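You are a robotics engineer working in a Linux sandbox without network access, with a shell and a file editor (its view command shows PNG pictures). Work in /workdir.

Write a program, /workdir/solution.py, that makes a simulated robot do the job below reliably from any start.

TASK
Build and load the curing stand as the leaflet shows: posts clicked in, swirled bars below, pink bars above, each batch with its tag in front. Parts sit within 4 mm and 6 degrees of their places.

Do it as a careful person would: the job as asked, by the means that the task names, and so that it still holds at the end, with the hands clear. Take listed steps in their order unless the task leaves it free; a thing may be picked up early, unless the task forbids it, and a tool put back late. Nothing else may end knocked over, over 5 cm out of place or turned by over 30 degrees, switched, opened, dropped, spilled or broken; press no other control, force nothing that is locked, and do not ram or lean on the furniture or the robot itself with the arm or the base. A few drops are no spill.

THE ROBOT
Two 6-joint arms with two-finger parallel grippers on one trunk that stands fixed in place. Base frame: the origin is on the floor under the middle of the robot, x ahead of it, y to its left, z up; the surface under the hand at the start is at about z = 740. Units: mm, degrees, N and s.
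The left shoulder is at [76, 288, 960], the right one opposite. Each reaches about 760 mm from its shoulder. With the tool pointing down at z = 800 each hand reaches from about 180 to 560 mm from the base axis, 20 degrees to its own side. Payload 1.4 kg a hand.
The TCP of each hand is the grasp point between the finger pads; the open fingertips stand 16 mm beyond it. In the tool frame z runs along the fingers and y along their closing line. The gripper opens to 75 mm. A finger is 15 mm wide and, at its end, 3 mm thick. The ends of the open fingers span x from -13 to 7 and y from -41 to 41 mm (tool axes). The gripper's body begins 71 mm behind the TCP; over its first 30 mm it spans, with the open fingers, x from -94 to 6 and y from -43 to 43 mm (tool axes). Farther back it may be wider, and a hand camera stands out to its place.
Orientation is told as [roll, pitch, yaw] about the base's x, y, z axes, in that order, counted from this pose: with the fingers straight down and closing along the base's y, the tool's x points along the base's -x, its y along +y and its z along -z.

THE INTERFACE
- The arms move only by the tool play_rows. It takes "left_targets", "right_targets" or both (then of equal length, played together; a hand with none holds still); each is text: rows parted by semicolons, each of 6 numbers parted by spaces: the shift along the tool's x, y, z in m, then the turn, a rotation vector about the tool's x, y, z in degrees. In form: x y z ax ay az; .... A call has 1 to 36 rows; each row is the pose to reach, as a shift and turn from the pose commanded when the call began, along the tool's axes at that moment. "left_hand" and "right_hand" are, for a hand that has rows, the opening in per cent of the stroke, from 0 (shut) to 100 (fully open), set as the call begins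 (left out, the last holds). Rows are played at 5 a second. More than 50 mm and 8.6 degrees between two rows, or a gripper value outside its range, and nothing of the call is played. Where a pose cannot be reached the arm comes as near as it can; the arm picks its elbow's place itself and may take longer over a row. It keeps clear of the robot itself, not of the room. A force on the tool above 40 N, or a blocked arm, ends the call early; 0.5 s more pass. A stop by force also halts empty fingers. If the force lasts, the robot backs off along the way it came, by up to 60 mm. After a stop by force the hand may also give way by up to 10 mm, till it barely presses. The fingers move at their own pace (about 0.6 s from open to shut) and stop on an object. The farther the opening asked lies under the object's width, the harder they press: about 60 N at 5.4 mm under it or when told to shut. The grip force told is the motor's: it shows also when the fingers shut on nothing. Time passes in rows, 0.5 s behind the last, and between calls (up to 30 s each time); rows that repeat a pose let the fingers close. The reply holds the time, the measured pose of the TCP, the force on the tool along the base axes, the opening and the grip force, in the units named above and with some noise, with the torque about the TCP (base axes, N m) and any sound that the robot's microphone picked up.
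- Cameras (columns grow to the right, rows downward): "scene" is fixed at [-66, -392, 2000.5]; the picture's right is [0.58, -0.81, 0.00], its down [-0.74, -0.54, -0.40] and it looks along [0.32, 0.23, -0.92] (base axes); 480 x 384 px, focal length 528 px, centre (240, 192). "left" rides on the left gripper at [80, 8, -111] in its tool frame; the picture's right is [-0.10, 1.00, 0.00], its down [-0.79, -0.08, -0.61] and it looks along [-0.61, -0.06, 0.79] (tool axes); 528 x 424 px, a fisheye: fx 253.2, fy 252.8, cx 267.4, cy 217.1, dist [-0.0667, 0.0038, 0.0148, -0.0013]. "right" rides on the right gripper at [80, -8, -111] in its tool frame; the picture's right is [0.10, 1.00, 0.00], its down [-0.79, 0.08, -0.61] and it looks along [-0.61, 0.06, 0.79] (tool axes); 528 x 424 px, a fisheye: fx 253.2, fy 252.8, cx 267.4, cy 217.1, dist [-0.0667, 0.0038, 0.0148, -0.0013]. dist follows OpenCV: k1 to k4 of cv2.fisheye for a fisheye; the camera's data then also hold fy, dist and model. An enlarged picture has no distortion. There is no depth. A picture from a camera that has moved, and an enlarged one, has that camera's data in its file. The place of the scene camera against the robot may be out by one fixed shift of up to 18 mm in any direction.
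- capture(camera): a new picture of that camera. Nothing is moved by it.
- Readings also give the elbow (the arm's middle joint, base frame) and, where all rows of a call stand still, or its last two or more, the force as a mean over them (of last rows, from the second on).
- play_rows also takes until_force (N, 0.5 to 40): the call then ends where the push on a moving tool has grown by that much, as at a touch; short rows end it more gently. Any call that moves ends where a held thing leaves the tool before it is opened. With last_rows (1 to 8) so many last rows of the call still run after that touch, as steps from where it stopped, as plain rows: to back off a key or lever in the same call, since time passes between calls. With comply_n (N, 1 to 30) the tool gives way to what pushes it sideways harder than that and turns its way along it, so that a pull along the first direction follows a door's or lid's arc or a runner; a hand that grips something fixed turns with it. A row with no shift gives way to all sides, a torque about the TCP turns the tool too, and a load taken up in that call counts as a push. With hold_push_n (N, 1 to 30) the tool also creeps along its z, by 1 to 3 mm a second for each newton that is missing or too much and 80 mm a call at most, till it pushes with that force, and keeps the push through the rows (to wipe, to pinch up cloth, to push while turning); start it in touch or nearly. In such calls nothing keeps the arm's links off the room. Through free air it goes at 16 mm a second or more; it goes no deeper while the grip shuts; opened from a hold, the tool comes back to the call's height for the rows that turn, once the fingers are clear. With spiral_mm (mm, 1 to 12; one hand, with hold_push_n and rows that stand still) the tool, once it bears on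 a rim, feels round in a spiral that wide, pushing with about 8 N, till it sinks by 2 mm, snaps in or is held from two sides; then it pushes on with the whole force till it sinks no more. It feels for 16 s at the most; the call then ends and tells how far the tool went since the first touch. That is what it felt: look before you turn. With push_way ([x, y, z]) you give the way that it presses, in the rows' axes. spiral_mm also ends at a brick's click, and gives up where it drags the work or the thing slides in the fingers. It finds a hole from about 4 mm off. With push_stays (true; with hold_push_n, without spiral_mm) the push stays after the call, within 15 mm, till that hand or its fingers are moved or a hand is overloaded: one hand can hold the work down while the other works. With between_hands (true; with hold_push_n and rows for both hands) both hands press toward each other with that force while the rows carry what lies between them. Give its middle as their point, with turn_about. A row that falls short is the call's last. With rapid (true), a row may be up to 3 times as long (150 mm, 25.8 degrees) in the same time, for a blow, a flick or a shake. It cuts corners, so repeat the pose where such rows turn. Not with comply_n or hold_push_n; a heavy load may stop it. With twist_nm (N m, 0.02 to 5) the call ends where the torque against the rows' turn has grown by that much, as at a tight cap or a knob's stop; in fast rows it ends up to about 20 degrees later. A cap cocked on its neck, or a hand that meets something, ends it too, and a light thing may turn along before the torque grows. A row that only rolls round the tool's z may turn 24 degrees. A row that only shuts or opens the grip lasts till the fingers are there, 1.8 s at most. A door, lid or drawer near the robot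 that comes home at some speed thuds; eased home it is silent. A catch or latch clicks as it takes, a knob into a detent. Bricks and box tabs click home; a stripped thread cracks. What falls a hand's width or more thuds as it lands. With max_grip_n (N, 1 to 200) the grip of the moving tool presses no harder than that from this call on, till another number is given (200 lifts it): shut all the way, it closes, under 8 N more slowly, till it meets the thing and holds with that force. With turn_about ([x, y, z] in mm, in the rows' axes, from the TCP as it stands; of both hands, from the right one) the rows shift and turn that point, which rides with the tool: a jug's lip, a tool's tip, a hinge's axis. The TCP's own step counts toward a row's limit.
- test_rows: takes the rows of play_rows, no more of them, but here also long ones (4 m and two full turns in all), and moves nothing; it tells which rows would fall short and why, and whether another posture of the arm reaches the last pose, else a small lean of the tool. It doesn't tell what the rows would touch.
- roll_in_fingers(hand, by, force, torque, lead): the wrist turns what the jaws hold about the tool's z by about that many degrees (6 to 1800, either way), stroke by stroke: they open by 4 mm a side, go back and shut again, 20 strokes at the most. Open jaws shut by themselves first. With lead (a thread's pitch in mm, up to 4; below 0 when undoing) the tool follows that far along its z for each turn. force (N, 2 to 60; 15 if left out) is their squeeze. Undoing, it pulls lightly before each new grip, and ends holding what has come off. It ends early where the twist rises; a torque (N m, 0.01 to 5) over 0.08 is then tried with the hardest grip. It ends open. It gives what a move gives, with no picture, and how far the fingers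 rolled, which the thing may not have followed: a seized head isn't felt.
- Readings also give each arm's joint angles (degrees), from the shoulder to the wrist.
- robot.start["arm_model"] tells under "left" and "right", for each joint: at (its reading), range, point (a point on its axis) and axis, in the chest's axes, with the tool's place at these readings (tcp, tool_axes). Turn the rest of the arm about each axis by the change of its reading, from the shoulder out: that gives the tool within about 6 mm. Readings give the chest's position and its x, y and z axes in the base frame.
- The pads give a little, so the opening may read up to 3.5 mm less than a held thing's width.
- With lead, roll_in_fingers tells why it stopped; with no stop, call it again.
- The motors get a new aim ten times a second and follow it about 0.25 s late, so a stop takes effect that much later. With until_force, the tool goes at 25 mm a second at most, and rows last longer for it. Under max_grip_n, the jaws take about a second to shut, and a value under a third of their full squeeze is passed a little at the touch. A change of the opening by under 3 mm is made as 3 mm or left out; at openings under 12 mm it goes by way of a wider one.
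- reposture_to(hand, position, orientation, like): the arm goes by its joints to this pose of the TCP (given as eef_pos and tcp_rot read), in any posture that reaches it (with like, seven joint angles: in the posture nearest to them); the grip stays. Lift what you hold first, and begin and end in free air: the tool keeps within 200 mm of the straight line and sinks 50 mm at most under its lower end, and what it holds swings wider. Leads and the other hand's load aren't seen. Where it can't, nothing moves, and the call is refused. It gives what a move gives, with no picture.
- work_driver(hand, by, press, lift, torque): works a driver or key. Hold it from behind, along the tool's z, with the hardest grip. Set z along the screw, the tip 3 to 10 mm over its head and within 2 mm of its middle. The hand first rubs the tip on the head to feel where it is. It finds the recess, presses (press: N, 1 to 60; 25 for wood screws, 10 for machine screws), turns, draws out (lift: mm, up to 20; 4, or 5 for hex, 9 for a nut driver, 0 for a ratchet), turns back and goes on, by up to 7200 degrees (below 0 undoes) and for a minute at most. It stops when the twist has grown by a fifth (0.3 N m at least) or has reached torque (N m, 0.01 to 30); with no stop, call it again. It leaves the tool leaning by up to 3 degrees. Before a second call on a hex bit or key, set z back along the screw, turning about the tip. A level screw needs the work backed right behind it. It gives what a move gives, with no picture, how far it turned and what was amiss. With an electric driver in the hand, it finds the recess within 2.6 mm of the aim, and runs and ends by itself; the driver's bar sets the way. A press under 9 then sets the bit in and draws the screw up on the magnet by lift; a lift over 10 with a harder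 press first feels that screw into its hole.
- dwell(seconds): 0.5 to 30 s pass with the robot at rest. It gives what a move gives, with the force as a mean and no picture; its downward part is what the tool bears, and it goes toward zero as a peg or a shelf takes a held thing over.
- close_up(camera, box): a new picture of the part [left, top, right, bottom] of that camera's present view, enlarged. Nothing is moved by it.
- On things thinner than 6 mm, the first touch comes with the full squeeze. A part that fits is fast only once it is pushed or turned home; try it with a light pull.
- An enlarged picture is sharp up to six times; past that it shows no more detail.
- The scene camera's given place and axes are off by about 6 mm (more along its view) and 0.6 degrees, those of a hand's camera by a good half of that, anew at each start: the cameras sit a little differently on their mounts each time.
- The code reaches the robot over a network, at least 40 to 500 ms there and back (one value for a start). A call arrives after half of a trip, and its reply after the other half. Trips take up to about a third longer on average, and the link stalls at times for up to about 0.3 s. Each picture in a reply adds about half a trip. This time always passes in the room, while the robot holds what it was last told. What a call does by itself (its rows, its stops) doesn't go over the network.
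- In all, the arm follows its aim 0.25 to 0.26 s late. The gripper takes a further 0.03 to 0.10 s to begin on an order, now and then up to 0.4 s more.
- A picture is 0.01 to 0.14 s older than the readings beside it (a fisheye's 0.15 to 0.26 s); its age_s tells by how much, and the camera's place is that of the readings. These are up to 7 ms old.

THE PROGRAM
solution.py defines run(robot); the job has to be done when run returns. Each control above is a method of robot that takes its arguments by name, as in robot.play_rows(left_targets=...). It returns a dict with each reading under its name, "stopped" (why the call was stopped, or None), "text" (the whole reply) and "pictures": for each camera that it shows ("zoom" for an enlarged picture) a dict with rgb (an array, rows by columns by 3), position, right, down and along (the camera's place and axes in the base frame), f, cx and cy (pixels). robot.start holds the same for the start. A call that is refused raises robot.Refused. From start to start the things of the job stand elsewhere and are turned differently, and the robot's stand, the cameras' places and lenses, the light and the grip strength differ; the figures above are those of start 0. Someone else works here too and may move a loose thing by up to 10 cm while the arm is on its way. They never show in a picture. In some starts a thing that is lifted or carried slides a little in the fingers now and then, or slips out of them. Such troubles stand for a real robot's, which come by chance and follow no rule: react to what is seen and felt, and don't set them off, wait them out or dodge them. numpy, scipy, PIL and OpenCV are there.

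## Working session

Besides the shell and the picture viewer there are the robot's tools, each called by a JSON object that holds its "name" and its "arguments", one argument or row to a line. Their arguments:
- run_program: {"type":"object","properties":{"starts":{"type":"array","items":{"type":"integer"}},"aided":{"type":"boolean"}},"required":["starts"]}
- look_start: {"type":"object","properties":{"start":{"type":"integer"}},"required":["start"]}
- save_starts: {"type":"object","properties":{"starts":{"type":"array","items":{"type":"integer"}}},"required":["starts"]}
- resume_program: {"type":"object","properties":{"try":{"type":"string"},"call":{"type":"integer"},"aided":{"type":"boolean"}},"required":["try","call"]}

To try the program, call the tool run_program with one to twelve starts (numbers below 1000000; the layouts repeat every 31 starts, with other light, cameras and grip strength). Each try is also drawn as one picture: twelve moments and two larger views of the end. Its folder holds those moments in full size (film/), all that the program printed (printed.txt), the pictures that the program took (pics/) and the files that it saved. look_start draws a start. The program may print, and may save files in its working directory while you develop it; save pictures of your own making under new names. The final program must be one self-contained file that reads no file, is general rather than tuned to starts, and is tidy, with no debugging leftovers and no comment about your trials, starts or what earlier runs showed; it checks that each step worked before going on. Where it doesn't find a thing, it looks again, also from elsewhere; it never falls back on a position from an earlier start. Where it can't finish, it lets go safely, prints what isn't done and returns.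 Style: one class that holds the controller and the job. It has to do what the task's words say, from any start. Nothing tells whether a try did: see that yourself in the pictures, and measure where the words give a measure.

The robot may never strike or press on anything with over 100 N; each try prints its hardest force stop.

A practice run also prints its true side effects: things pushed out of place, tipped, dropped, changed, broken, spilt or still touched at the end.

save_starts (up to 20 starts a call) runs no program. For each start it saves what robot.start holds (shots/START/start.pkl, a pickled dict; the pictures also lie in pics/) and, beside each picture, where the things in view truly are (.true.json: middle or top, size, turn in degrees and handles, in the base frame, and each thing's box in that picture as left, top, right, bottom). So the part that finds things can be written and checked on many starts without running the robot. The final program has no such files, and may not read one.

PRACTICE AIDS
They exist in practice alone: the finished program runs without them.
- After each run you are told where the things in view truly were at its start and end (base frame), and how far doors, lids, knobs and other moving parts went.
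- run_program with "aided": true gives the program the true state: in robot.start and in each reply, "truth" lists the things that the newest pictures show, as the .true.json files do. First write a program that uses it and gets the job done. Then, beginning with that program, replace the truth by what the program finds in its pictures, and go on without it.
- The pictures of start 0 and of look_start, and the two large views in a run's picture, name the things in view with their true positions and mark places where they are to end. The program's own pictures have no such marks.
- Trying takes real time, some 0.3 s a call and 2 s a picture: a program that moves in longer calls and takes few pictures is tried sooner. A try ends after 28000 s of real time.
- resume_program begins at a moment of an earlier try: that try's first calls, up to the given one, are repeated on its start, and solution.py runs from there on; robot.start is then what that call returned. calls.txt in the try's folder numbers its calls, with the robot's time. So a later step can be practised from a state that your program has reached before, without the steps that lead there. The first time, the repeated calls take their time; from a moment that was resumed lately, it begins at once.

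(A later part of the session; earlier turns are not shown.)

View /workdir/runs/078_start258/film.png

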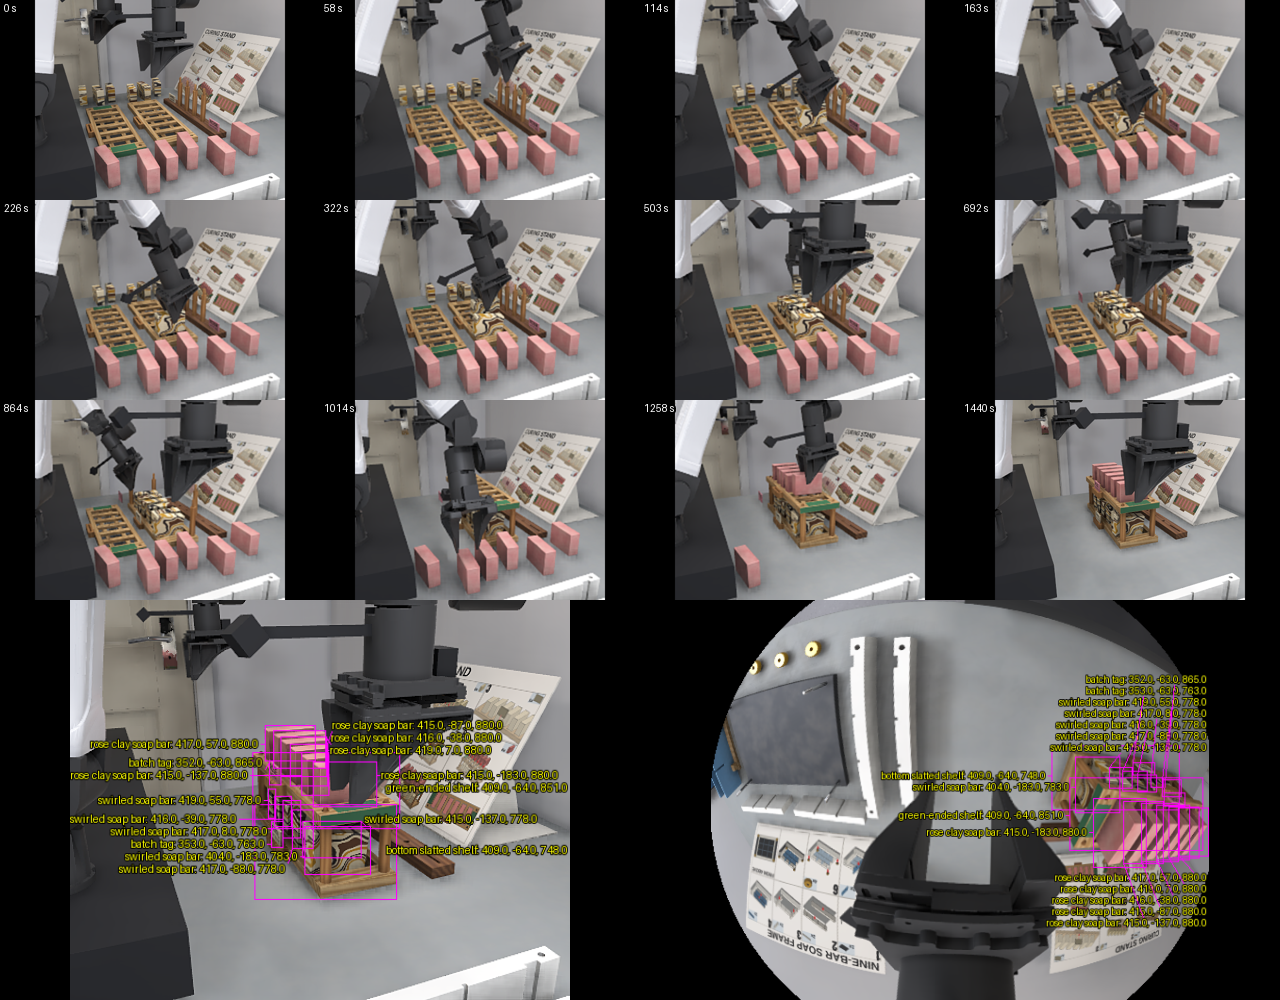

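```bash
cd /workdir && wc -l parts/*.py && cat parts/f_job.py | sed -n 1,420p
```

```text
   133 parts/a_geometry.py
   376 parts/b_models.py
   491 parts/c_seeing.py
   256 parts/d_moving.py
   186 parts/e_job.py
   682 parts/f_job.py
  2124 total
    # ------------------------------------------------------------ planning a transfer

    def grasps(self, part, goal, awkward):
        """Ways to hold a part, the likeliest first; awkward ones (1 or 2) are off its middle, by the fingertips or steep.

        Each gives the hand, the part's turn at the pick and at the goal (it looks the same either way),
        the tool's pose in the part's frame, and how far the tool leans sideways at the pick."""
        def grasp(tilt, shift=(0, 0, 0), yaw=0):
            R = tool_turn(yaw, tilt)
            return pose(np.array([0, 0, part.style.height]) + shift - R @ PAD, R)

        def bearing(hand, T):
            return np.degrees(np.arctan2(*(T[:3, 3] - shoulder(hand))[1::-1])) - heading(T)

        hands = sorted(SIDE, key=lambda hand: -SIDE[hand] * (part.T[1, 3] + goal[1, 3]))
        if part.kind == 'post':
            swings = (0, 25, -25, 50, -50)
            return [(hand, bearing(hand, part.T) + a, bearing(hand, goal) + b, grasp(tilt), 0)
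                    for tilt, hand, b, a in product((43, 50) if awkward else (15, 22, 29, 36), hands, swings, swings)]
        if part.style is SHELF_STYLE:
            way = np.sign(part.T[0, 0])
            return [(hand, 0, 0, grasp(tilt, (0, 48 * way * SIDE[hand] if awkward else 0, 0), 90 - 90 * way), 0)
                    for tilt, hand in product((10, 5, 15, 0, 20, -5, -12, -20), hands)]
        if part.style is FACE_STYLE:
            end, tilts = np.sign(part.seat[1, 3]), (40, 45, 10, 0) if awkward == 2 else (25, 20, 30, 35)
            return [(hand, 0, 0, grasp(tilt, (0, 15 * end, 0), -90 * end), lean * end)
                    for lean, tilt, hand in product((15, 18) if awkward else (0, 3, 6, 9, 12), tilts, hands)]
        if part.style is FLAT_TAG_STYLE:        # the fingertips go down to the ground; only the top edge may come up
            if abs(goal[2, 0]) < 0.5:
                ways = product((0, 9, -9), (20, 10, 30, 0, 38, -10), (0, 180))
            else:
                ways = [(8, 45, 180), (8, -35, 0)] * int(goal[2, 0] > 0)
            return [(hand, 0, 0, grasp(tilt, (x, 0, -min(TIPS @ tool_turn(0, tilt)[2])), yaw), 0)
                    for (x, tilt, yaw), hand in product(ways, hands)]
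        if 'tag' in part.kind:
            return [(hand, flip, 0, grasp(tilt), lean) for flip, lean, tilt, hand in
                    product((0, 180), (3, -3, 9, -9) if awkward else (0, 6, -6), (20, 25, 15, 30, 32.5, 35, 40), hands)]
        if awkward == 2 and part.base is not self.table:
            return []
        if awkward < 2 and abs(goal[2, 0]) > 0.5:       # a fallen bar is held near the end that is to come up
            end = goal[2, 0] * (BOXES[part.kind][0, 1, 0] - 20)
            return [(hand, flip, 0, grasp(tilt, (end, 0, 0)), lean) for lean, tilt, hand, flip in
                    product((7, -7, 12, -12) if awkward else (0,), (45, 50, 40) if end < 0 else (-30, -35, -25), hands, (0, 180))]
        higher = 9 if awkward and part.style is not FLAT_STYLE else 0
        shifts, tilts = [(x, 0, higher) for x in (0, -20, 20, -31, 31)[:1 + 2 * awkward]], (10, 20, 0, 28, -10, 35)
        if awkward == 2:
            hands.sort(key=lambda hand: -SIDE[hand] * part.T[1, 3])
            return [(hand, flip, 0, grasp(tilt, shift), lean) for hand, lean, shift, tilt, flip in
                    product(hands, (17, -17, 21, -21), shifts, tilts, (0, 180))]
        return [(hand, flip, 0, grasp(tilt, shift), lean) for lean, shift, tilt, hand, flip in
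                product((0, 7, -7, 14, -14), shifts, tilts, hands, (0, 180))]

    def in_reach(self, plan, spare):
        """Whether the arm reaches both ends of a plan with that much to spare."""
        pick, place, entry = self.ends(plan)
        return all(self.reaches(plan.hand, tool, margin + spare) for tool, margin in (
            (pick, 2), (place, 4), (entry, 3), (raised(pick, plan.part.style.clear), -1), (raised(entry, 15), 1)))

    def ends(self, plan):
        """The tool's poses at the pick, at the seat and at the seat's mouth; a brushing grasp only draws its bar out."""
        if plan.brushing:
            return (plan.part.T @ plan.taking,) * 3
        return (plan.part.T @ plan.taking, plan.base.T @ plan.seat @ plan.grasp,
                plan.base.T @ self.mouth(plan.part.kind, plan.seat) @ plan.grasp)

    @staticmethod
    def leeway(plan, opening):
        """How far fingers so wide open stay from the part as they pass it, and from its neighbours."""
        points, itself = hand_points(opening), solids([(plan.part.T, BOXES[plan.part.kind])])
        tools = [raised(plan.part.T @ plan.taking, z) for z in (0, 10, 20)]
        return (min(gap(apply(T, points[points[:, 2] > 12] if plan.brushing else points), itself) for T in tools),
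                gap(apply(tools[0], points[points[:, 2] > -55]), plan.others))

    def fits(self, plan, spare):
        """Whether the hand has room at both ends of a plan, with that much to spare."""
        style = plan.part.style
        openings, berth = (plan.opening, style.width + 8, style.width), max(spare - style.room, 0)
        heights = (4.5 * (style is FLAT_TAG_STYLE), 15, 30)     # for a flat tag the fingertips have to touch the ground
        rooms = (self.clearance(plan.hand, raised(T, z), hand_points(opening), plan.others, berth)
                 for T, opening in zip(self.ends(plan), openings) for z in heights)
        return (self.leeway(plan, plan.opening)[0] >= min(2.2 + spare / 3, 3.8, style.room)
                and all(room >= min(spare, style.room) for room in rooms))

    def in_sight(self, plan):
        """Whether the camera will see a tag that it has to stand up."""
        eye, T = (self.ends(plan)[1] @ self.mount[plan.hand])[:3, 3], plan.base.T @ plan.seat
        return all(gap(np.linspace(apply(T, (0, y, -10)), eye, 30), plan.others) > plan.spare + 2 for y in (-20, 20))

    def feasible(self, plan):
        """Whether a plan can be carried out; it is given the opening that leaves the fingers most leeway."""
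        part, ends = plan.part, self.ends(plan)[:2]
        if (any(joint_margin(joints(plan.hand, T)) < -12 for T in ends)
                or any(np.allclose(plan.taking, T) for T in part.failed) or not self.in_reach(plan, plan.reach)
                or part.style is FACE_STYLE and not self.in_sight(plan)):
            return False
        for plan.opening in sorted(np.minimum(part.style.width + OPENINGS, 75), key=lambda wide: -min(self.leeway(plan, wide))):
            if self.fits(plan, plan.spare):
                start, goal = (raised(T, part.style.depth + 10) for T in ends)
                carried = self.loaded_hand(part, inv(plan.grasp))
                return plan.brushing or self.route(plan.hand, start, goal, carried, plan.others) is not None
        return False

    def plan(self, parts, base, *seats, demands=DEMANDS):
        """A way to bring one of the parts to one of the seats on the base, with room to spare if there is any; else None."""
        for (reach, spare, awkward), part, seat in product(demands, parts, seats):
            others, brushing = self.obstacles(part), awkward == 2 and 'bar' in part.kind
            for hand, turn, end_turn, grasp, lean in self.grasps(part, base.T @ seat, awkward):
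                pivot = apply(grasp, PAD) - (0, 0, 14 * brushing)
                leaning = nudged(pose(pivot), np.r_[0, 0, 0, lean * np.cross(grasp[:3, 1], [0, 0, 1])]) @ pose(-pivot)
                plan = Bag(hand=hand, part=part, base=base, seat=seat @ pose(R=rz(end_turn)), turn=pose(R=rz(turn)), grasp=grasp,
                           taking=pose(R=rz(turn)) @ leaning @ grasp, reach=reach, spare=spare, others=others, brushing=brushing)
                if self.feasible(plan):
                    self.note('plan', part.kind, part.number, hand, 'turn', turn, end_turn, 'tilt', np.degrees(np.arcsin(grasp[:3, 2] @ np.cross(grasp[:3, 1], [0, 0, 1]))), 'lean', lean, 'at', pivot, 'open', plan.opening, 'spare', spare, self.leeway(plan, plan.opening), 'J3', self.posture(hand, raised(self.ends(plan)[0], part.style.clear))[2])
                    return plan
        return None

    # ------------------------------------------------------------ taking and setting parts

    def follow(self, view, part):
        """Refits a part that stands where it was last seen; False if it is not there."""
        if part.number < len(self.marks):
            return view.support.get(part.kind, 0) > 0.7
        fits, view.tool = [], self.true_pose(view.hand)
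        for wide in (1, 3):
            T, support = self.fit([view], part, part.T, part.style.spread * wide)
            self.note('follow', part.kind, part.number, offset(part.T, T), support)
            fits.append((support - 0.02 * (wide - 1), T))
            if support > 0.8:
                break
        support, T = max(fits, key=lambda fit: fit[0])
        if support <= PROOF[plain(part.kind)]:
            return False
        if part.base is self.rack:      # its seat there is known, so the fit serves this view alone
            part.T = T
        else:
            self.set_at(part, part.base, T)
        return True

    def approach(self, plan):
        """Looks at the part from just above it; False if the plan no longer suits what is seen."""
        hand, part, style = plan.hand, plan.part, plan.part.style
        self.travel(hand, raised(part.T @ plan.taking, style.clear), plan.opening)
        view = self.look(hand)
        if not self.follow(view, part):
            part.failed.append(plan.taking)
            raise Trouble('the %s is not where it was' % part.kind, part)
        for other in self.parts:
            if (other is not part and other.T is not None and other.base is self.table
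                    and np.linalg.norm(offset(other.T, part.T)[:3]) < 90):
                self.follow(view, other)
        plan.others = self.obstacles(part)
        astray = np.linalg.norm(offset(view.tool, raised(part.T @ plan.taking, style.clear))[:3])
        return astray < 12 and self.in_reach(plan, 0.6 * min(plan.reach, 5)) and self.fits(plan, 0.6 * min(plan.spare, 5))

    def check_grip(self, view, part, hanging):
        """Refits the held part: as a rule it has hardly moved; else it has turned or, if it hangs free, slid down."""
        play, start, best = part.style.play, view.tool @ part.grip, 0.5
        wide = np.maximum(3 * play, (4, 0, 0, 0, 6, 0))
        for slide, spread, enough in ((0, play, 1), (6, play, 0.88), (12, play, 0.88), (0, wide, 0.6), (10, wide, 0.6)):
            if best < enough and (hanging or not slide):
                T, support = self.fit([view], part, raised(start, -slide), spread, apply(view.tool, PAD))
                if support > best + 0.07:
                    self.note('grip', part.kind, offset(start, T), support)
                    part.grip, best = inv(view.tool) @ T, support

    def sight(self, view, part, base, hanging=False):
        """Measures the held part and its base in one view; gives the base's pose as the tool's readings would have it."""
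        view.tool = self.true_pose(part.hand)
        self.check_grip(view, part, hanging)
        under = self.fit([view], base, base.T, (1.5, 1.5, 2, 0.3, 0.3, 0.3))[0]
        if part.style.narrow:
            close, start, pad = self.enlarged(view, self.foot(part)), view.tool @ part.grip, apply(view.tool, PAD)
            T, support = self.fit([close], part, start, part.style.fine, pad)
            for shift in part.style.mixups if support < 0.8 else ():
                loose = np.maximum(part.style.fine, (1.5, 0, 1.5, 0, 1.5, 0) if part.kind == 'post' else (0, 0, 0, 0, 3, 0))
                other, share = self.fit([close], part, start @ pose(shift), loose, pad)
                T, support = (other, share) if share > support + 0.12 else (T, support)
            under = self.fit([close], base, under, (0.3, 0.3, 0.03, 0.01, 0.01, 0.02))[0]
            self.note('close', offset(view.tool @ part.grip, T), offset(base.T, under)[:3], support)
            self.zoomed(close, part, T, base, under)
            part.grip = inv(view.tool) @ T
        return under

    def gauge(self, tag):
        """Measures where a tag sits across the fingers, which its pick leaves in more doubt than the slot allows."""
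        view = self.capture(tag.hand)
        self.check_grip(view, tag, True)
        close, start, pad = self.enlarged(view, self.foot(tag)), view.tool @ tag.grip, apply(view.tool, PAD)
        fits = [self.fit([close], tag, start @ pose(shift), (2, 0.3, 2, 1.5, 1.5, 1.5), pad)
                for shift in [(0, 0, 0)] + tag.style.mixups]
        T, support = max(fits, key=lambda fit: fit[1])
        self.note('gauge', offset(start, T), support)
        if support > 0.8:
            tag.grip = inv(view.tool) @ T

    def zoomed(self, *a):
        pass

    def foot(self, part):
        return apply(self.true_pose(part.hand) @ part.grip, (0, 0, -part.style.foot))

    def poise(self, plan, shift):
        """Brings the fingers over the part; where they have little leeway, a look shows whether they have come there."""
        hand, part = plan.hand, plan.part
        for _ in range(3):
            before = self.reading(hand)
            self.trim(hand, shift @ part.T @ plan.taking, 1.5 * GRASP_SLACK)
            if min(self.leeway(plan, plan.opening)) > 7.5 or np.linalg.norm(offset(before, self.reading(hand))[:2]) < 0.5:
                break
            if not self.follow(self.look(hand), part):
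                raise Trouble('the %s is not where it was' % part.kind, part)
            self.note('poise', offset(shift @ part.T @ plan.taking, self.true_pose(hand)))
        if np.linalg.norm(offset(shift @ part.T @ plan.taking, self.true_pose(hand))[:2]) > 5:
            part.failed.append(plan.taking)
            raise Trouble('the hand does not come to rest over the %s' % part.kind, part)

    def take(self, plan):
        hand, part, style, aside = plan.hand, plan.part, plan.part.style, np.zeros(3)

        def pick(height=0.0):
            return raised(part.T @ plan.taking, height)

        for _ in range(3):
            self.poise(plan, pose(aside + (0, 0, style.clear)))
            self.glide(hand, [raised(self.true_pose(hand), pick()[2, 3] - self.true_pose(hand)[2, 3])], 15)
            miss, across = offset(pick(), self.true_pose(hand)), unit(pick()[:3, 1] * [1, 1, 0])
            if miss[2] < 9:
                break
            self.note('BLOCKED', miss)
            aside = across * np.clip((aside - 0.6 * miss[:3]) @ across, -3, 3)
            self.glide(hand, [pose(aside) @ pick(style.clear)], 15)
        else:
            part.failed.append(plan.taking)
            raise Trouble('the fingers do not pass the %s' % part.kind, part)
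        self.trim(hand, pick(), GRASP_SLACK, pulses=5)
        if style is FLAT_TAG_STYLE:
            self.swing(hand, min(offset(self.true_pose(hand), pick())[2], 0) - 2)
        self.note('at grasp', offset(pick(), self.true_pose(hand)))
        step = offset(inv(plan.taking) @ plan.turn, inv(self.true_pose(hand)) @ part.T @ plan.turn) * [1, 0, 1, 0, 1, 0]
        self.set_fingers(hand, 0, style.force)
        self.note('closed', self.opening(hand), self.reply[hand + '_grip_force'])
        excess = self.opening(hand) - style.width
        if plan.brushing or not -0.5 * style.width < excess < (1 if 'bar' in part.kind else 2):
            if 'bar' in part.kind and part.base is self.table and -4 < excess < 8:
                self.draw_out(plan)
            part.failed.append(plan.taking)
            self.set_fingers(hand, plan.opening)
            self.glide(hand, [pick(style.clear)], 15)
            raise Trouble('the fingers have no good hold of the %s' % part.kind, part)
        plan.source, from_table, part.origin = pick(), part.base is self.table, (part.base, part.seat)
        part.hand, part.grip, part.base, part.done = hand, nudged(inv(plan.grasp), step), None, False
        if part.kind == 'swirled bar':
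            view = self.look(hand)
            if from_table:
                self.find_foot(view, part)
            self.learn_stripes(view, part)
        overhang = TRUNK_FRONT + 3 - min(apply(part.T, skin(*box, 100))[:, 0].min() for box in BOXES[part.kind])
        ahead, rises = (overhang + 5, (8, style.depth + 10)) if overhang > 0 else (0, (style.depth + 10,))
        self.glide(hand, [pose((ahead, 0, rise)) @ plan.source for rise in rises], 8)       # clear of the trunk's edge first

    def draw_out(self, plan):
        """Shifts a bar that leaning fingers pinch askew away from the trunk and its neighbours, to be taken squarely there."""
        hand, bar, start = plan.hand, plan.part, self.true_pose(plan.hand)
        carried, others = np.r_[self.loaded_hand(bar, inv(start) @ bar.T), hand_points(plan.opening)], self.neighbours(bar)

        def leeway(step):
            return gap(apply(pose(step + (0, 0, 8)) @ start, carried), plan.others)

        def room(step):
            place = bar.T[:3, 3] + step
            return gap(place[None], others, 120.0) + 3 * min(place[0] - TRUNK_FRONT, 90)

        steps = [rz(way) @ (far, 0, 0) for far, way in product((30, 22, 15, 10), range(0, 360, 30))]
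        least = min(4, leeway(np.zeros(3)))
        free = [s for s in steps if min(leeway(s), leeway(s / 2)) >= least and self.reaches(hand, pose(s) @ start, 1)]
        step = max(free, key=room, default=np.zeros(3))
        self.glide(hand, [pose(share * step + (0, 0, z)) @ start for share, z in ((0, 3), (1, 3), (1, 0))], 8)
        self.set_at(bar, self.table, pose(step) @ bar.T)
        self.note('drawn', step, self.opening(hand))

    def hover(self, part, mouth):
        """The tool's pose from which the shoulder alone would swing the held part down to a pose."""
        return self.swung(part.hand, mouth @ inv(part.grip), HOVER)

    @staticmethod
    def mouth(kind, seat):
        """Where a part enters its seat; a post leans, so that the hole's rim guides the edge of its peg."""
        style = STYLES[kind]
        if kind == 'post':
            return seat @ pose((-POST_SHORT, 0, 0), ry(POST_LEAN)) @ pose((0, 0, style.foot))
        return raised(seat, style.depth)

    def line_up(self, part, base, mouth, slack):
        """Steers the held part, by sight, over the mouth of its seat."""
        hand = part.hand
        for k in range(6):
            view = self.look(hand)
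            if view.support.get(base.kind, 0) < 0.5:
                raise Trouble('the %s is not where it was' % base.kind, base)
            hover = self.hover(part, self.sight(view, part, base, True) @ mouth)
            tip = apply(part.grip, (0, 0, -part.style.foot))
            miss = self.misses(hand, self.read_pose(hand, hover), tip, True)[0]
            self.note('miss', miss)
            if k and (np.abs(miss) < 1.3 * slack).all():
                return
            if np.linalg.norm(miss * [1, 1, 0.5, 2, 2, 2]) > 12:
                self.travel(hand, raised(hover, 6))
            else:
                self.trim(hand, hover, slack, tip, True)

    def miss(self, part, T):
        """How far the held part is from a pose by the readings."""
        return offset(T, self.true_pose(part.hand) @ part.grip)

    def land(self, part, base, mouth):
        """Swings the lined-up part down and says whether it has entered.

        Resting on the rim it is at a known height, which shows how far its distance from the camera was misjudged."""
        hand, before = part.hand, np.inf
        for _ in range(3):
            self.swing(hand, min(-7 - self.miss(part, base.T @ mouth)[2], -5))
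            view = self.capture(hand)
            under = self.sight(view, part, base)
            miss = self.miss(part, under @ mouth)
            flex = miss[2] - self.miss(part, base.T @ mouth)[2]
            self.note('in', self.miss(part, base.T @ mouth), 'seen', miss, self.reply[hand + '_wrist_force'])
            if miss[2] < -3:
                return np.abs(miss[3:5]).max() < 5 and np.abs(miss[:2]).max() < (3 if part.style.narrow else 6)
            if flex > (0.8 if part.style.narrow else 1.6) or before - 0.7 < miss[2] < 4:
                ray = self.foot(part) - (view.tool @ view.mount)[:3, 3]
                if part.style.narrow and miss[2] < 7:
                    part.grip = inv(view.tool) @ pose(-ray * miss[2] / ray[2]) @ view.tool @ part.grip
                break
            before = miss[2]
        return False

    def feel_in(self, post, place):
        """Lands the leaning post, slides it on till its peg catches in the hole and rights it; says whether it has sunk in."""
        hand = post.hand
        for _ in range(3):
            height = self.foot(post)[2] - place[2, 3]
            if height < 0.3:
                break
            self.swing(hand, -4 - height)
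        q, start, ahead = self.angles(hand), self.foot(post), place[:3, 0]
        way = unit(ahead @ self.misses(hand, self.reading(hand), apply(post.grip, (0, 0, -PEG_DOWN)), False)[1][:3, 3:5])
        leads = [friction(q) * np.r_[0, 1, 0, way + 1.2 * rock * way[::-1] * [1, -1], 0] for rock in (0, 1, 1, -1, -1, 0)]
        for force in (1.0, 1.5, 2.0, 2.5, 3.0):
            self.play(hand, [self.aim_for(hand, q, lead, force * ahead - [0, 0, 3]) for lead in leads])
            self.note('slid', force, apply(inv(place), start), (self.foot(post) - start) @ place[:3, :3])
            if (self.foot(post) - start) @ ahead > 2.5:
                break
        upright = pose(self.foot(post) + [0, 0, PEG_DOWN - 3], place[:3, :3])
        self.glide(hand, [upright @ inv(post.grip)], 2.5, push=0.5 * ahead - [0, 0, 5])
        miss = self.miss(post, self.sight(self.capture(hand), post, self.bottom) @ inv(self.bottom.T) @ place)
        self.note('in', self.miss(post, place), 'seen', miss, self.reply[hand + '_wrist_force'])
        return miss[2] < PEG_DOWN - 4 and np.linalg.norm(miss[:2]) < 5

    def click_home(self, post, place):
        """Presses a post that stands in its hole, ever harder, till it clicks."""
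        hand = post.hand
        self.glide(hand, [place @ inv(post.grip)], 6)
        self.note('down', self.miss(post, place), self.reply[hand + '_wrist_force'])
        q, force = self.angles(hand), 0
        for more in (10, 17, 21, 25, 29, 33):
            pressed = self.press(hand, q, np.r_[np.linspace(force, more, 4)[1:], more, more])
            force, clicked = more, 'snap' in self.reply['text']
            self.note('press', force, self.miss(post, place), self.reply[hand + '_wrist_force'], clicked)
            if clicked or not pressed:
                break
        if pressed:
            self.press(hand, self.angles(hand), np.linspace(force, 0, 6)[1:])
        return clicked

    def put(self, part, base, seat):
        """Lands the held part lightly on its seat, time and again and ever farther from the middle, until it goes in.

        It aims ahead by as much as it is expected, and then found, to drift on the way down."""
        hand, style, mouth = part.hand, part.style, self.mouth(part.kind, seat)
        self.travel(hand, raised(self.hover(part, base.T @ mouth), 6))
        if 'tag' in part.kind:
            self.gauge(part)
        lead = style.ahead * unit((seat[:3, 3] - apply(inv(base.T), shoulder(hand)))[:2])
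        for x, y, yaw in np.r_[SEARCH, 1.8 * SEARCH] * style.stride:
            self.line_up(part, base, nudged(mouth, np.r_[lead + (x, y), 0, 0, 0, yaw]), style.slack)
            if part.kind == 'post':
                if self.feel_in(part, base.T @ seat) and self.click_home(part, base.T @ seat):
                    return
            elif self.land(part, base, mouth) and self.lower(part, base, seat):
                return
            *drift, height = self.miss(part, base.T @ mouth)[:3] - (x, y, 0)
            if not style.narrow:
                lead = np.clip(lead - 0.6 * np.array(drift), -3, 3)
            if height < -4 or part.kind == 'post':
                self.glide(hand, [raised(self.true_pose(hand), HOVER + 4 - height)], 10)
            else:
                self.swing(hand, max(HOVER + 2 - height, 5))
        raise Trouble('the %s does not go in' % part.kind)

    def stand(self, tag, seat):
        """Sets a tag down between the barely open fingers, and rights it with them till it is seen to stand by itself."""
        hand = tag.hand
        self.travel(hand, raised(self.table.T @ seat, 16) @ inv(tag.grip))
        for height in (8, 1.5):
            self.look(hand)
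            self.trim(hand, raised(self.table.T @ seat, height) @ inv(tag.grip), np.array([4, 4, 1.5, 0.7, 0.7, 3]), pulses=6)
        self.note('stand', self.miss(tag, self.table.T @ seat), self.reply[hand + '_wrist_force'])
        if tag.style is not FACE_STYLE:
            return
        for _ in range(6):
            self.set_fingers(hand, CAGE)
            self.play(hand, [self.aim[hand]] * 3)
            view = self.capture(hand)
            close = self.enlarged(view, self.foot(tag))
            T, support = self.fit([close], tag, view.tool @ tag.grip, (1, 1, 1.5, 0.5, 2, 0.5), self.foot(tag))
            self.note('cage', self.opening(hand), offset(view.tool @ tag.grip, T), np.degrees(T[2, 0]), support)
            if support > 0.7 and abs(T[2, 0]) < np.radians(1.3):
                return
            self.set_fingers(hand, 0)
        raise Trouble('the %s does not stand' % tag.kind)
```

```bash
cd /workdir && sed -n 420,682p parts/f_job.py
```

```text
        raise Trouble('the %s does not stand' % tag.kind)

    def set_down(self, part, seat):
        """Sets a bar or a shelf down on a level place."""
        hand = part.hand
        self.travel(hand, raised(self.table.T @ seat, 20) @ inv(part.grip))
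        self.check_grip(self.look(hand), part, True)
        self.trim(hand, raised(self.table.T @ seat, 10) @ inv(part.grip), np.array([5, 5, 3, 1.5, 1.5, 3]), pulses=6)
        self.glide(hand, [raised(self.table.T @ seat, -4) @ inv(part.grip)], 6)
        self.note('set down', self.miss(part, self.table.T @ seat), self.reply[hand + '_wrist_force'])

    def lower(self, part, base, seat):
        """Lowers a part that has entered its seat and says whether it has reached the bottom."""
        hand = part.hand
        for beyond in (2, 7):
            self.glide(hand, [raised(base.T @ seat, -beyond) @ inv(part.grip)], 6)
            self.note('down', self.miss(part, base.T @ seat), self.reply[hand + '_wrist_force'])
            if self.miss(part, base.T @ seat)[2] < 1.5:
                break
        miss = self.miss(part, self.sight(self.capture(hand), part, base) @ seat)
        self.note('seen', miss)
        return self.sits(part.kind, miss)

    @staticmethod
    def sits(kind, miss):
        """Whether a part that misses its seat by so much is down in it at every corner."""
        rise = miss[2] + np.radians(np.abs(miss[3:5])) @ BOXES[kind][:, 1, 1::-1].max(0)
        limit = 3.5 if kind == 'green shelf' else 5.5       # smaller parts sink the rest of the way by themselves
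        return -limit < miss[2] and rise < limit and np.linalg.norm(miss[:2]) < 4 and np.abs(miss[3:]).max() < 5

    def let_go(self, part, base, seat):
        """Opens the fingers, draws back and sees whether the part sits in its place."""
        hand, style = part.hand, part.style
        if base is self.table:
            T, across = inv(base.T) @ self.true_pose(hand) @ part.grip, 90
            if abs(seat[2, 0]) > 0.5:
                posture, across = ('tall ', 0) if style is FLAT_STYLE else ('', 90)
                self.rename(part, posture + plain(part.kind))
            seat = pose((*T[:2, 3], seat[2, 3]), rz(heading(T @ pose(R=rz(90))) - across))
        part.hand = part.stripes = None
        self.set_in(part, base, seat)
        self.set_fingers(hand, style.width + (22 if base is self.table else 9))
        if style is SHELF_STYLE:
            self.doubt(part, 5 * LYING, afresh=True)
        self.doubt(self.bottom, LYING)
        self.glide(hand, [raised(self.true_pose(hand), style.clear)], 12)
        view = self.look(hand)
        if part.kind != 'post':
            self.check_seat(view, part)
        part.done = base is not self.table

    def check_seat(self, view, part):
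        """Raises Trouble unless the part is seen in its seat; another pose has to fit clearly better to be believed."""
        fits = [self.fit([view], part, part.T, spread) for spread in ((1, 1, 0.5, 0.5, 1, 1), (2, 2, 4, 4, 4, 3))]
        T, support = max(fits, key=lambda fit: fit[1] + 0.2 * self.sits(part.kind, offset(part.T, fit[0])))
        self.note('result', part.kind, offset(part.T, T), support)
        if support < (0.78 if part.kind in TAGS and part.base is self.table else PROOF[plain(part.kind)] - 0.1):
            raise Trouble('the %s is not seen in its place' % part.kind, part)
        if not self.sits(part.kind, offset(part.T, T)):
            self.set_at(part, part.base, T)
            raise Trouble('the %s sits badly' % part.kind)

    def transfer(self, planner):
        """Carries out what the planner proposes, asking it anew where a close look shows things otherwise."""
        if not self.held(self.task.hand):
            for _ in range(5):
                plan = planner()
                if plan is None:
                    raise Trouble('no arm reaches')
                self.task = plan
                self.checkpoint(plan.part.kind.replace(' ', '_'))
                if self.approach(plan):
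                    break
            self.take(plan)
        part, base, seat = self.task.part, self.task.base, self.task.seat
        if base is not self.table:
            self.put(part, base, seat)
        elif part.kind in TAGS or part.style is FLAT_TAG_STYLE and seat[2, 0] > 0.5:
            self.stand(part, seat)
        else:
            self.set_down(part, seat)
        self.let_go(part, base, seat)

    # ------------------------------------------------------------ the leaflet's steps

    def next_bar(self, shelf, kind):
        """Fills the pockets from the far end; a pocket beyond the first arm's reach is served by way of a nearer one.

        A fallen bar is cleared off a shelf at once; on the table it waits till there is most room."""
        seats, bars = [pose((0, y, POCKET_FLOOR + BAR[2])) for y in POCKETS], self.of_kind(kind)
        fallen = sorted(self.of_kind('tall ' + kind) + self.of_kind('flat ' + kind), key=lambda bar: bar.base is self.table)
        if fallen and fallen[0].base is not self.table:
            return self.righting(fallen[0])
        loose = sorted((bar for bar in bars if not bar.done), key=lambda bar: (bar.base is not shelf, bar.T[0, 3]))
        filled = {np.abs(POCKETS - bar.seat[1, 3]).argmin(): bar for bar in bars if bar.done}
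        side = 1 if kind == BATCH['left'] else -1
        empty = sorted((k for k in range(6) if k not in filled), key=lambda k: side * k)
        passing = [bar for k, bar in filled.items() if side * k > side * empty[0]]
        plan = self.plan(passing + loose, shelf, seats[empty[0]])
        for k in empty[1:]:
            plan = plan or self.plan(loose, shelf, seats[k])
        for bar in fallen:
            plan = plan or self.righting(bar)
        nearest = min(loose + fallen, key=lambda bar: bar.T[0, 3])
        if plan is None and nearest.T[0, 3] < TRUNK_FRONT + 55:
            self.rake(nearest)
        return plan

    def rake(self, bar):
        """Strokes a bar that no grasp fits away from the trunk, with the shut fingertips pressed on its top."""
        hand, others = 'left' if bar.T[1, 3] > 0 else 'right', self.obstacles(bar)
        (x, y, z), far = raised(bar.T, bar.style.foot - 6)[:3, 3], pose((55, 0, 0))
        tools = (pose((max(x, TRUNK_FRONT + berth), y, z), ry(lean) @ tool_turn(yaw * SIDE[hand])) @ pose((2, 0, -16))
                 for berth, lean, yaw in product((9, 12, 16, 20), (15, 20, 25, 30), (0, -30, 30, -60, 60, -90, 90)))
        for near in tools:
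            stroke = [near, far @ near, raised(far @ near, 25), raised(near, 25)]
            if all(self.reaches(hand, T, 3) and self.clearance(hand, T, hand_points(0), others) > 2 for T in stroke):
                self.note('rake', bar.kind, bar.T[:3, 3], heading(bar.T), near[:3, 3], near[:3, 2], heading(near))
                self.travel(hand, stroke[-1])
                self.set_fingers(hand, 0, bar.style.force)
                self.glide(hand, (3 * stroke)[:-1], 8)
                self.set_at(bar, self.table, pose((20, 0, 0)) @ bar.T)
                return self.refind_part(bar, hand)

    def righting(self, bar):
        """A plan to turn a fallen bar over its end onto a free spot, or else to take it there as it lies.

        A flat bar comes to stand tall, a tall one as it should."""
        spots, others = lattice((250, -330, TABLE), (450, 290, TABLE), 50) + (0, self.bottom.T[1, 3], 0), self.neighbours(bar)
        spots = sorted(spots, key=lambda p: 0.03 * np.linalg.norm(p - bar.T[:3, 3]) - gap(p[None], others, 120.0))
        chosen = [spots[0]]
        for p in spots[:20]:
            if len(chosen) < 3 and np.linalg.norm(chosen - p, axis=1).min() > 90:
                chosen.append(p)
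        back, (long, _, high) = inv(self.table.T), BOXES[bar.kind][0, 1]
        turned = [back @ pose(p + (0, 0, long), rz(yaw) @ ry(pitch))
                  for p, pitch, yaw in product(chosen, (90, -90), range(-120, 121, 30))]
        level = [back @ pose(p + (0, 0, high), rz(yaw)) for p, yaw in product(chosen, (90, -90) if 'tag' in bar.kind else (0,))]
        return (self.plan([bar], self.table, *turned, demands=DEMANDS[:8])
                or self.plan([bar], self.table, *level))

    def face_front(self, shelf, other):
        """Turns a shelf round whose holder is at the back; as no wrist turns that far, it is taken anew on the other shelf."""
        home, points = inv(self.table.T) @ shelf.T @ pose((-17, 0, 0), rz(180)), skin((-74, -170, 8), (57, 170, 17), 12)

        def planner():
            places = [pose(other.T[:3, 3] + (x, 0, SHELF_TOP), rz(sign * turn))
                      for turn, x, sign in product(range(15, 36, 5), (0, 20, -20, 32, -32, 42, -42), (1, -1))]
            free = [T for T in places if gap(apply(T, points), self.obstacles(shelf)) > 6 and gap(apply(T, points), ROBOT) > 9]
            return self.plan([shelf], self.table, home) or self.plan([shelf], self.table, *(inv(self.table.T) @ T for T in free))

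        self.fill(shelf.kind, planner, lambda part: part.T[0, 0] > 0 and part.T[2, 3] < TABLE + 8 and part.hand is None)

    def next_post(self):
        posts = self.of_kind('post')
        x, y = HOLES[sum(post.done for post in posts)]
        loose = sorted((post for post in posts if not post.done), key=lambda post: (post.base is self.rack, -y * post.T[1, 3]))
        return self.plan(loose, self.bottom, pose((x, y, SHELF_TOP)))

    def next_tag(self, tag, base):
        if tag.style is FLAT_TAG_STYLE:
            return self.righting(tag)
        return self.aside(tag) if base is self.table else self.plan([tag], base, pose((SLOT_X, 0, SLOT_FLOOR + TAG[2])))

    def parked(self, tag):
        return tag.base is self.table and abs(tag.T[1, 3] - self.bottom.T[1, 3]) > 205

    def aside(self, tag):
        """A plan to stand a tag on the table: where the swirled bars were, or else beyond the pink ones."""
        def spots(xs, ys, yaws):
            return [pose((x, self.bottom.T[1, 3] + y, TABLE + TAG[2]), rz(yaw)) for y, x, yaw in product(ys, xs, yaws)]

        def roominess(T):
            return gap(apply(T, lattice((-25, -35, 0), (25, 35, 30), 10)), self.obstacles(tag), 40.0)

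        rows = [spots((x,), range(-380, -345, 5), (-90,)) for x in (*range(355, 500, 20), 335, 315, 295)]
        beyond = sorted((max(row, key=roominess) for row in rows), key=roominess, reverse=True)
        return self.plan([tag], self.table, *(inv(self.table.T) @ T for T in spots((345, 325), (245,), (0,)) + beyond[:7]))

    def fill(self, kind, planner, finished=lambda part: part.done):
        """Transfers parts till all of a kind are finished; after a mishap it looks and begins the transfer anew."""
        troubles = 0
        for _ in range(30):
            if all(finished(part) for part in self.parts if plain(part.kind) == kind):
                return
            try:
                self.transfer(planner)
            except Trouble as trouble:
                self.note('TROUBLE', trouble)
                self.checkpoint('trouble')
                troubles += 1
                if troubles > 8:
                    raise
                self.recover(trouble.missing)
        raise Trouble('the work on the %ss makes no headway' % kind)

    def recover(self, missing):
        """Draws the working hand up, and looks for what has gone missing."""
        hand, tool = self.task.hand, self.true_pose(self.task.hand)
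        for rise in 45, 30, 15:
            if tool[2, 3] + rise < 960 and self.reaches(hand, raised(tool, rise), 0):
                self.glide(hand, [raised(tool, rise)], 12)
                break
        if missing is None:
            self.look(hand)
        elif missing.number < len(self.marks):
            self.refind_mark(missing, hand)
        else:
            self.refind_part(missing, hand)

    def give_up(self):
        """Sets what is held down where it came from, and takes the hands away."""
        hand, part = self.task.hand, self.held(self.task.hand)
        if part:
            with suppress(Trouble):
                self.travel(hand, raised(self.task.source, part.style.depth + 10))
                self.glide(hand, [self.task.source], 8)
            part.hand = None
            self.set_fingers(hand, part.style.width + 12)
            self.glide(hand, [raised(self.true_pose(hand), part.style.clear)], 12)
        self.rest()

    def rest(self):
        for hand in SIDE:
            self.travel(hand, REST[hand])

    def checkpoint(self, name):
        pass

    def build(self):
        bottom, green = self.bottom, self.green
        swirl_tag, rose_tag = (self.of_kind(kind)[0] for kind in TAGS)
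        swirl_tag.style, rose_tag.style = RACKED_STYLE, FACE_STYLE
        self.face_front(bottom, green)
        self.face_front(green, bottom)
        self.fill('swirled bar', lambda: self.next_bar(bottom, 'swirled bar'))
        self.fill('swirl tag', lambda: self.next_tag(swirl_tag, bottom))
        # The built stand bars the way to the rack, so the rose tag waits on the table for its turn.
        self.fill('rose tag', lambda: self.next_tag(rose_tag, self.table), self.parked)
        rose_tag.style = STYLES[rose_tag.kind]
        self.fill('post', self.next_post)
        self.fill('green shelf', lambda: self.plan([green], bottom, pose((0, 0, SHELF_TOP + POST_BODY))))
        self.fill('pink bar', lambda: self.next_bar(green, 'pink bar'))
        self.fill('rose tag', lambda: self.next_tag(rose_tag, green))
        self.rest()

    def work(self):
        try:
            self.survey()
            self.build()
        except (Trouble, self.robot.Refused) as trouble:
            self.note('GIVEUP', trouble)
            undone = Counter(PARTS) - Counter(part.kind for part in self.parts if part.done)
            listed = ', '.join('%s (%d)' % item for item in undone.items()) or 'nothing'
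            print('Stopped because %s. Not in place: %s.' % (trouble, listed))
            with suppress(Trouble, self.robot.Refused):
                self.give_up()
        else:
            print('The stand is built and loaded.')


def run(robot):
    Job(robot).work()
```

```bash
cd /workdir && cut -c1-150 runs/078_start258/calls.txt | sed -n 1,30p; cat dev.py | head -150; cat whole.py; cat lg.sh sm.sh mkres.sh
```

```text
1 4.9 s play_rows
2 8.6 s play_rows
3 12.5 s play_rows
4 12.6 s capture
5 19.5 s play_rows
6 19.6 s capture
7 26.1 s play_rows
8 26.2 s capture
9 30.1 s play_rows
10 30.2 s capture
11 33.0 s play_rows
12 33.2 s capture
13 48.3 s play_rows
14 52.0 s play_rows
15 52.1 s capture
16 57.6 s play_rows
17 57.7 s capture
18 63.8 s play_rows
19 63.9 s capture
20 66.9 s play_rows
21 67.0 s capture
22 70.1 s play_rows
23 70.2 s capture
24 77.8 s play_rows
25 84.9 s play_rows
26 85.0 s capture
27 86.5 s play_rows
28 87.8 s play_rows
29 89.0 s play_rows
30 89.2 s capture
"""development wrapper: logs, overlays, checkpoints"""
import pickle,glob,time,os,traceback
import numpy as np
np.set_printoptions(precision=2,suppress=True,linewidth=220)
import core
from core import *
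LOG=open('log.txt','w')
class Proxy:
    def __init__(s,r): s._r=r; s.n=0; s.start=r.start; s.Refused=r.Refused; s.truth=None
    def __getattr__(s,k):
        f=getattr(s._r,k)
        def g(**kw):
            s.n+=1; r=f(**kw)
            if 'truth' in r: s.truth=r['truth']
            return r
        return g
def fmt(x):
    if isinstance(x,dict): return ' '.join(f'{k[0]}{fmt(v)}' for k,v in x.items())
    if isinstance(x,(float,np.floating)): return '%.2f'%x
    if isinstance(x,(np.ndarray,list,tuple)):
        try: return '['+' '.join('%.1f'%v if abs(v)>=3 else '%.2f'%v for v in np.ravel(x))+']'
        except Exception: return str(x)
    return str(x)
def draw(j,v,sc=2,extra=()):
    im=np.clip(v.image[:,:,::-1],0,255).astype(np.uint8); im=cv2.resize(im,None,fx=sc,fy=sc,interpolation=cv2.INTER_CUBIC)
    for p,T in [(p,j.pose_in(v,p)) for p in j.parts if p.T is not None]+list(extra):
        rows=j.showing(v,p,T)
        if not len(rows): continue
        w=borne_out(j.scan(v,rows,T,2)[0])
        for u,ww in zip(pixels_of(v,apply(T,rows[:,:3])),w):
            x,y=((u+.5)*sc).astype(int); im[max(y-1,0):y+1,max(x-1,0):x+1]=(255,0,0) if ww>.4 else (0,0,255)
    return im
class Dev(Job):
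    def __init__(s,robot):
        s.pend=None; s.rec=[]
        super().__init__(Proxy(robot))
    def note(s,*w): print(s.robot.n,'%.0f'%s.reply['t'],*[fmt(x) for x in w],file=LOG,flush=True)
    def flush(s):
        if s.pend is not None:
            v,n=s.pend; s.pend=None
            cv2.imwrite('o%04d.jpg'%n,draw(s,v))
            rec=dict(vars(v)); rec['lens']={k:x for k,x in v.lens.items() if k!='rgb'}; rec['image']=np.clip(v.image,0,255).astype(np.uint8)
            pickle.dump((rec,s.snapshot()),open('v%04d.pkl'%n,'wb'))
    def view_from(s,h,pic):
        s.flush(); v=super().view_from(h,pic); s.pend=(v,s.robot.n); return v
    def play(s,*a,**k):
        s.flush(); return super().play(*a,**k)
    def register(s,v,g=None,least=0.3):
        pre=s.true_pose(v.hand,v.read); super().register(v,g,least); s.note('look',v.hand,v.tool[:3,3],'jump',offset(pre,v.tool),v.support)
    def snapshot(s):
        d={k:v for k,v in vars(s).items() if k not in('robot','pend','rec')}; d['reply']={k:v for k,v in s.reply.items() if k!='pictures'}; return d
    def checkpoint(s,name):
        s.flush(); pickle.dump(s.snapshot(),open('ck%04d_%s.pkl'%(s.robot.n,name),'wb')); s.note('CHECKPOINT',name)
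    @classmethod
    def restore(cls,robot,path):
        s=cls.__new__(cls); vars(s).update(pickle.load(open(path,'rb'))); s.pend=None; s.robot=Proxy(robot); s.defaults(); s.robot.n=int(os.path.basename(path)[2:6]); return s
    def zoomed(s,v,part,T,base,under):
        im=np.clip(v.image[:,:,::-1],0,255).astype(np.uint8).copy()
        for p,X in ((part,T),(base,under))[:2-(base is s.table)]:
            rows=s.showing(v,p,X)
            if len(rows):
                for u,w in zip(pixels_of(v,apply(X,rows[:,:3])),borne_out(s.scan(v,rows,X,2)[0])): im[int(u[1]+.5),int(u[0]+.5)]=(255,255,0) if w>.4 else (0,0,255)
        cv2.imwrite('z%04d.png'%s.robot.n,im)
        rec=dict(vars(v)); rec['lens']={k:x for k,x in v.lens.items() if k!='rgb'}; rec['image']=np.clip(v.image,0,255).astype(np.uint8); rec['partT']=T; rec['under']=under
        pickle.dump((rec,s.snapshot()),open('v%04d.pkl'%s.robot.n,'wb'))
    def pulsed(s,h,q,step,pulse): s.note('  pulse',step,s.angles(h)-q)
    def defaults(s):
        for p in s.parts: vars(p).setdefault('failed',[]); vars(p).setdefault('origin',None); p.style=STYLES.get(p.kind)
        for k,v in dict(aim_doubt={hand: 4*LOST_AIM for hand in SIDE},stickiness={hand: np.array([0.15, 0.05, 0, 0, 0, 0]) for hand in SIDE}).items():
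            if not hasattr(s,k): setattr(s,k,v)
def guarded(j,f):
    try: f()
    except Exception: traceback.print_exc(file=LOG); LOG.flush(); print(traceback.format_exc().split('\n')[-2][-150:])
    j.flush(); j.checkpoint('end')
_d=Dev.defaults
def defaults(s):
    _d(s); s.keep_out.sort(key=lambda k: k[1][0,1,2]==TABLE-1)
    for p in s.parts: p.origin=p.origin or (s.table,pose((0,0,30)))
Dev.defaults=defaults
import sys; sys.path.insert(0,'/workdir')
from dev import *
def run(robot):
    j=Dev(robot); guarded(j,j.work)
#!/bin/sh
# lg.sh run [from] [to] : compact log
awk -v a=${2:-0} -v b=${3:-99999} '($1~/^[0-9]+$/) && $1>=a && $1<=b' $1/log.txt | grep -v -E "${X:- glide | pulse | look |CHECKPOINT}" | sed -e 's/\([ [-]\)0\.\([0-9]\)/\1.\2/g' | cut -c1-${W:-200}
#!/bin/sh
grep -E "plan|refound|refind|TROUBLE|STOP|set down|drawn|BLOCKED|GIVEUP|Error" $1/log.txt | grep -v snap | cut -c1-${W:-130}
#!/bin/sh
# mkres.sh CKPATH 'python statement using j' : writes a resume wrapper as solution.py
cat > solution.py <<EOF
import sys; sys.path.insert(0,'/workdir')
from dev import *
def run(robot):
    j=Dev.restore(robot,'/workdir/runs/$1.pkl')
    def go():
        $2
    guarded(j,go)
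EOF
```

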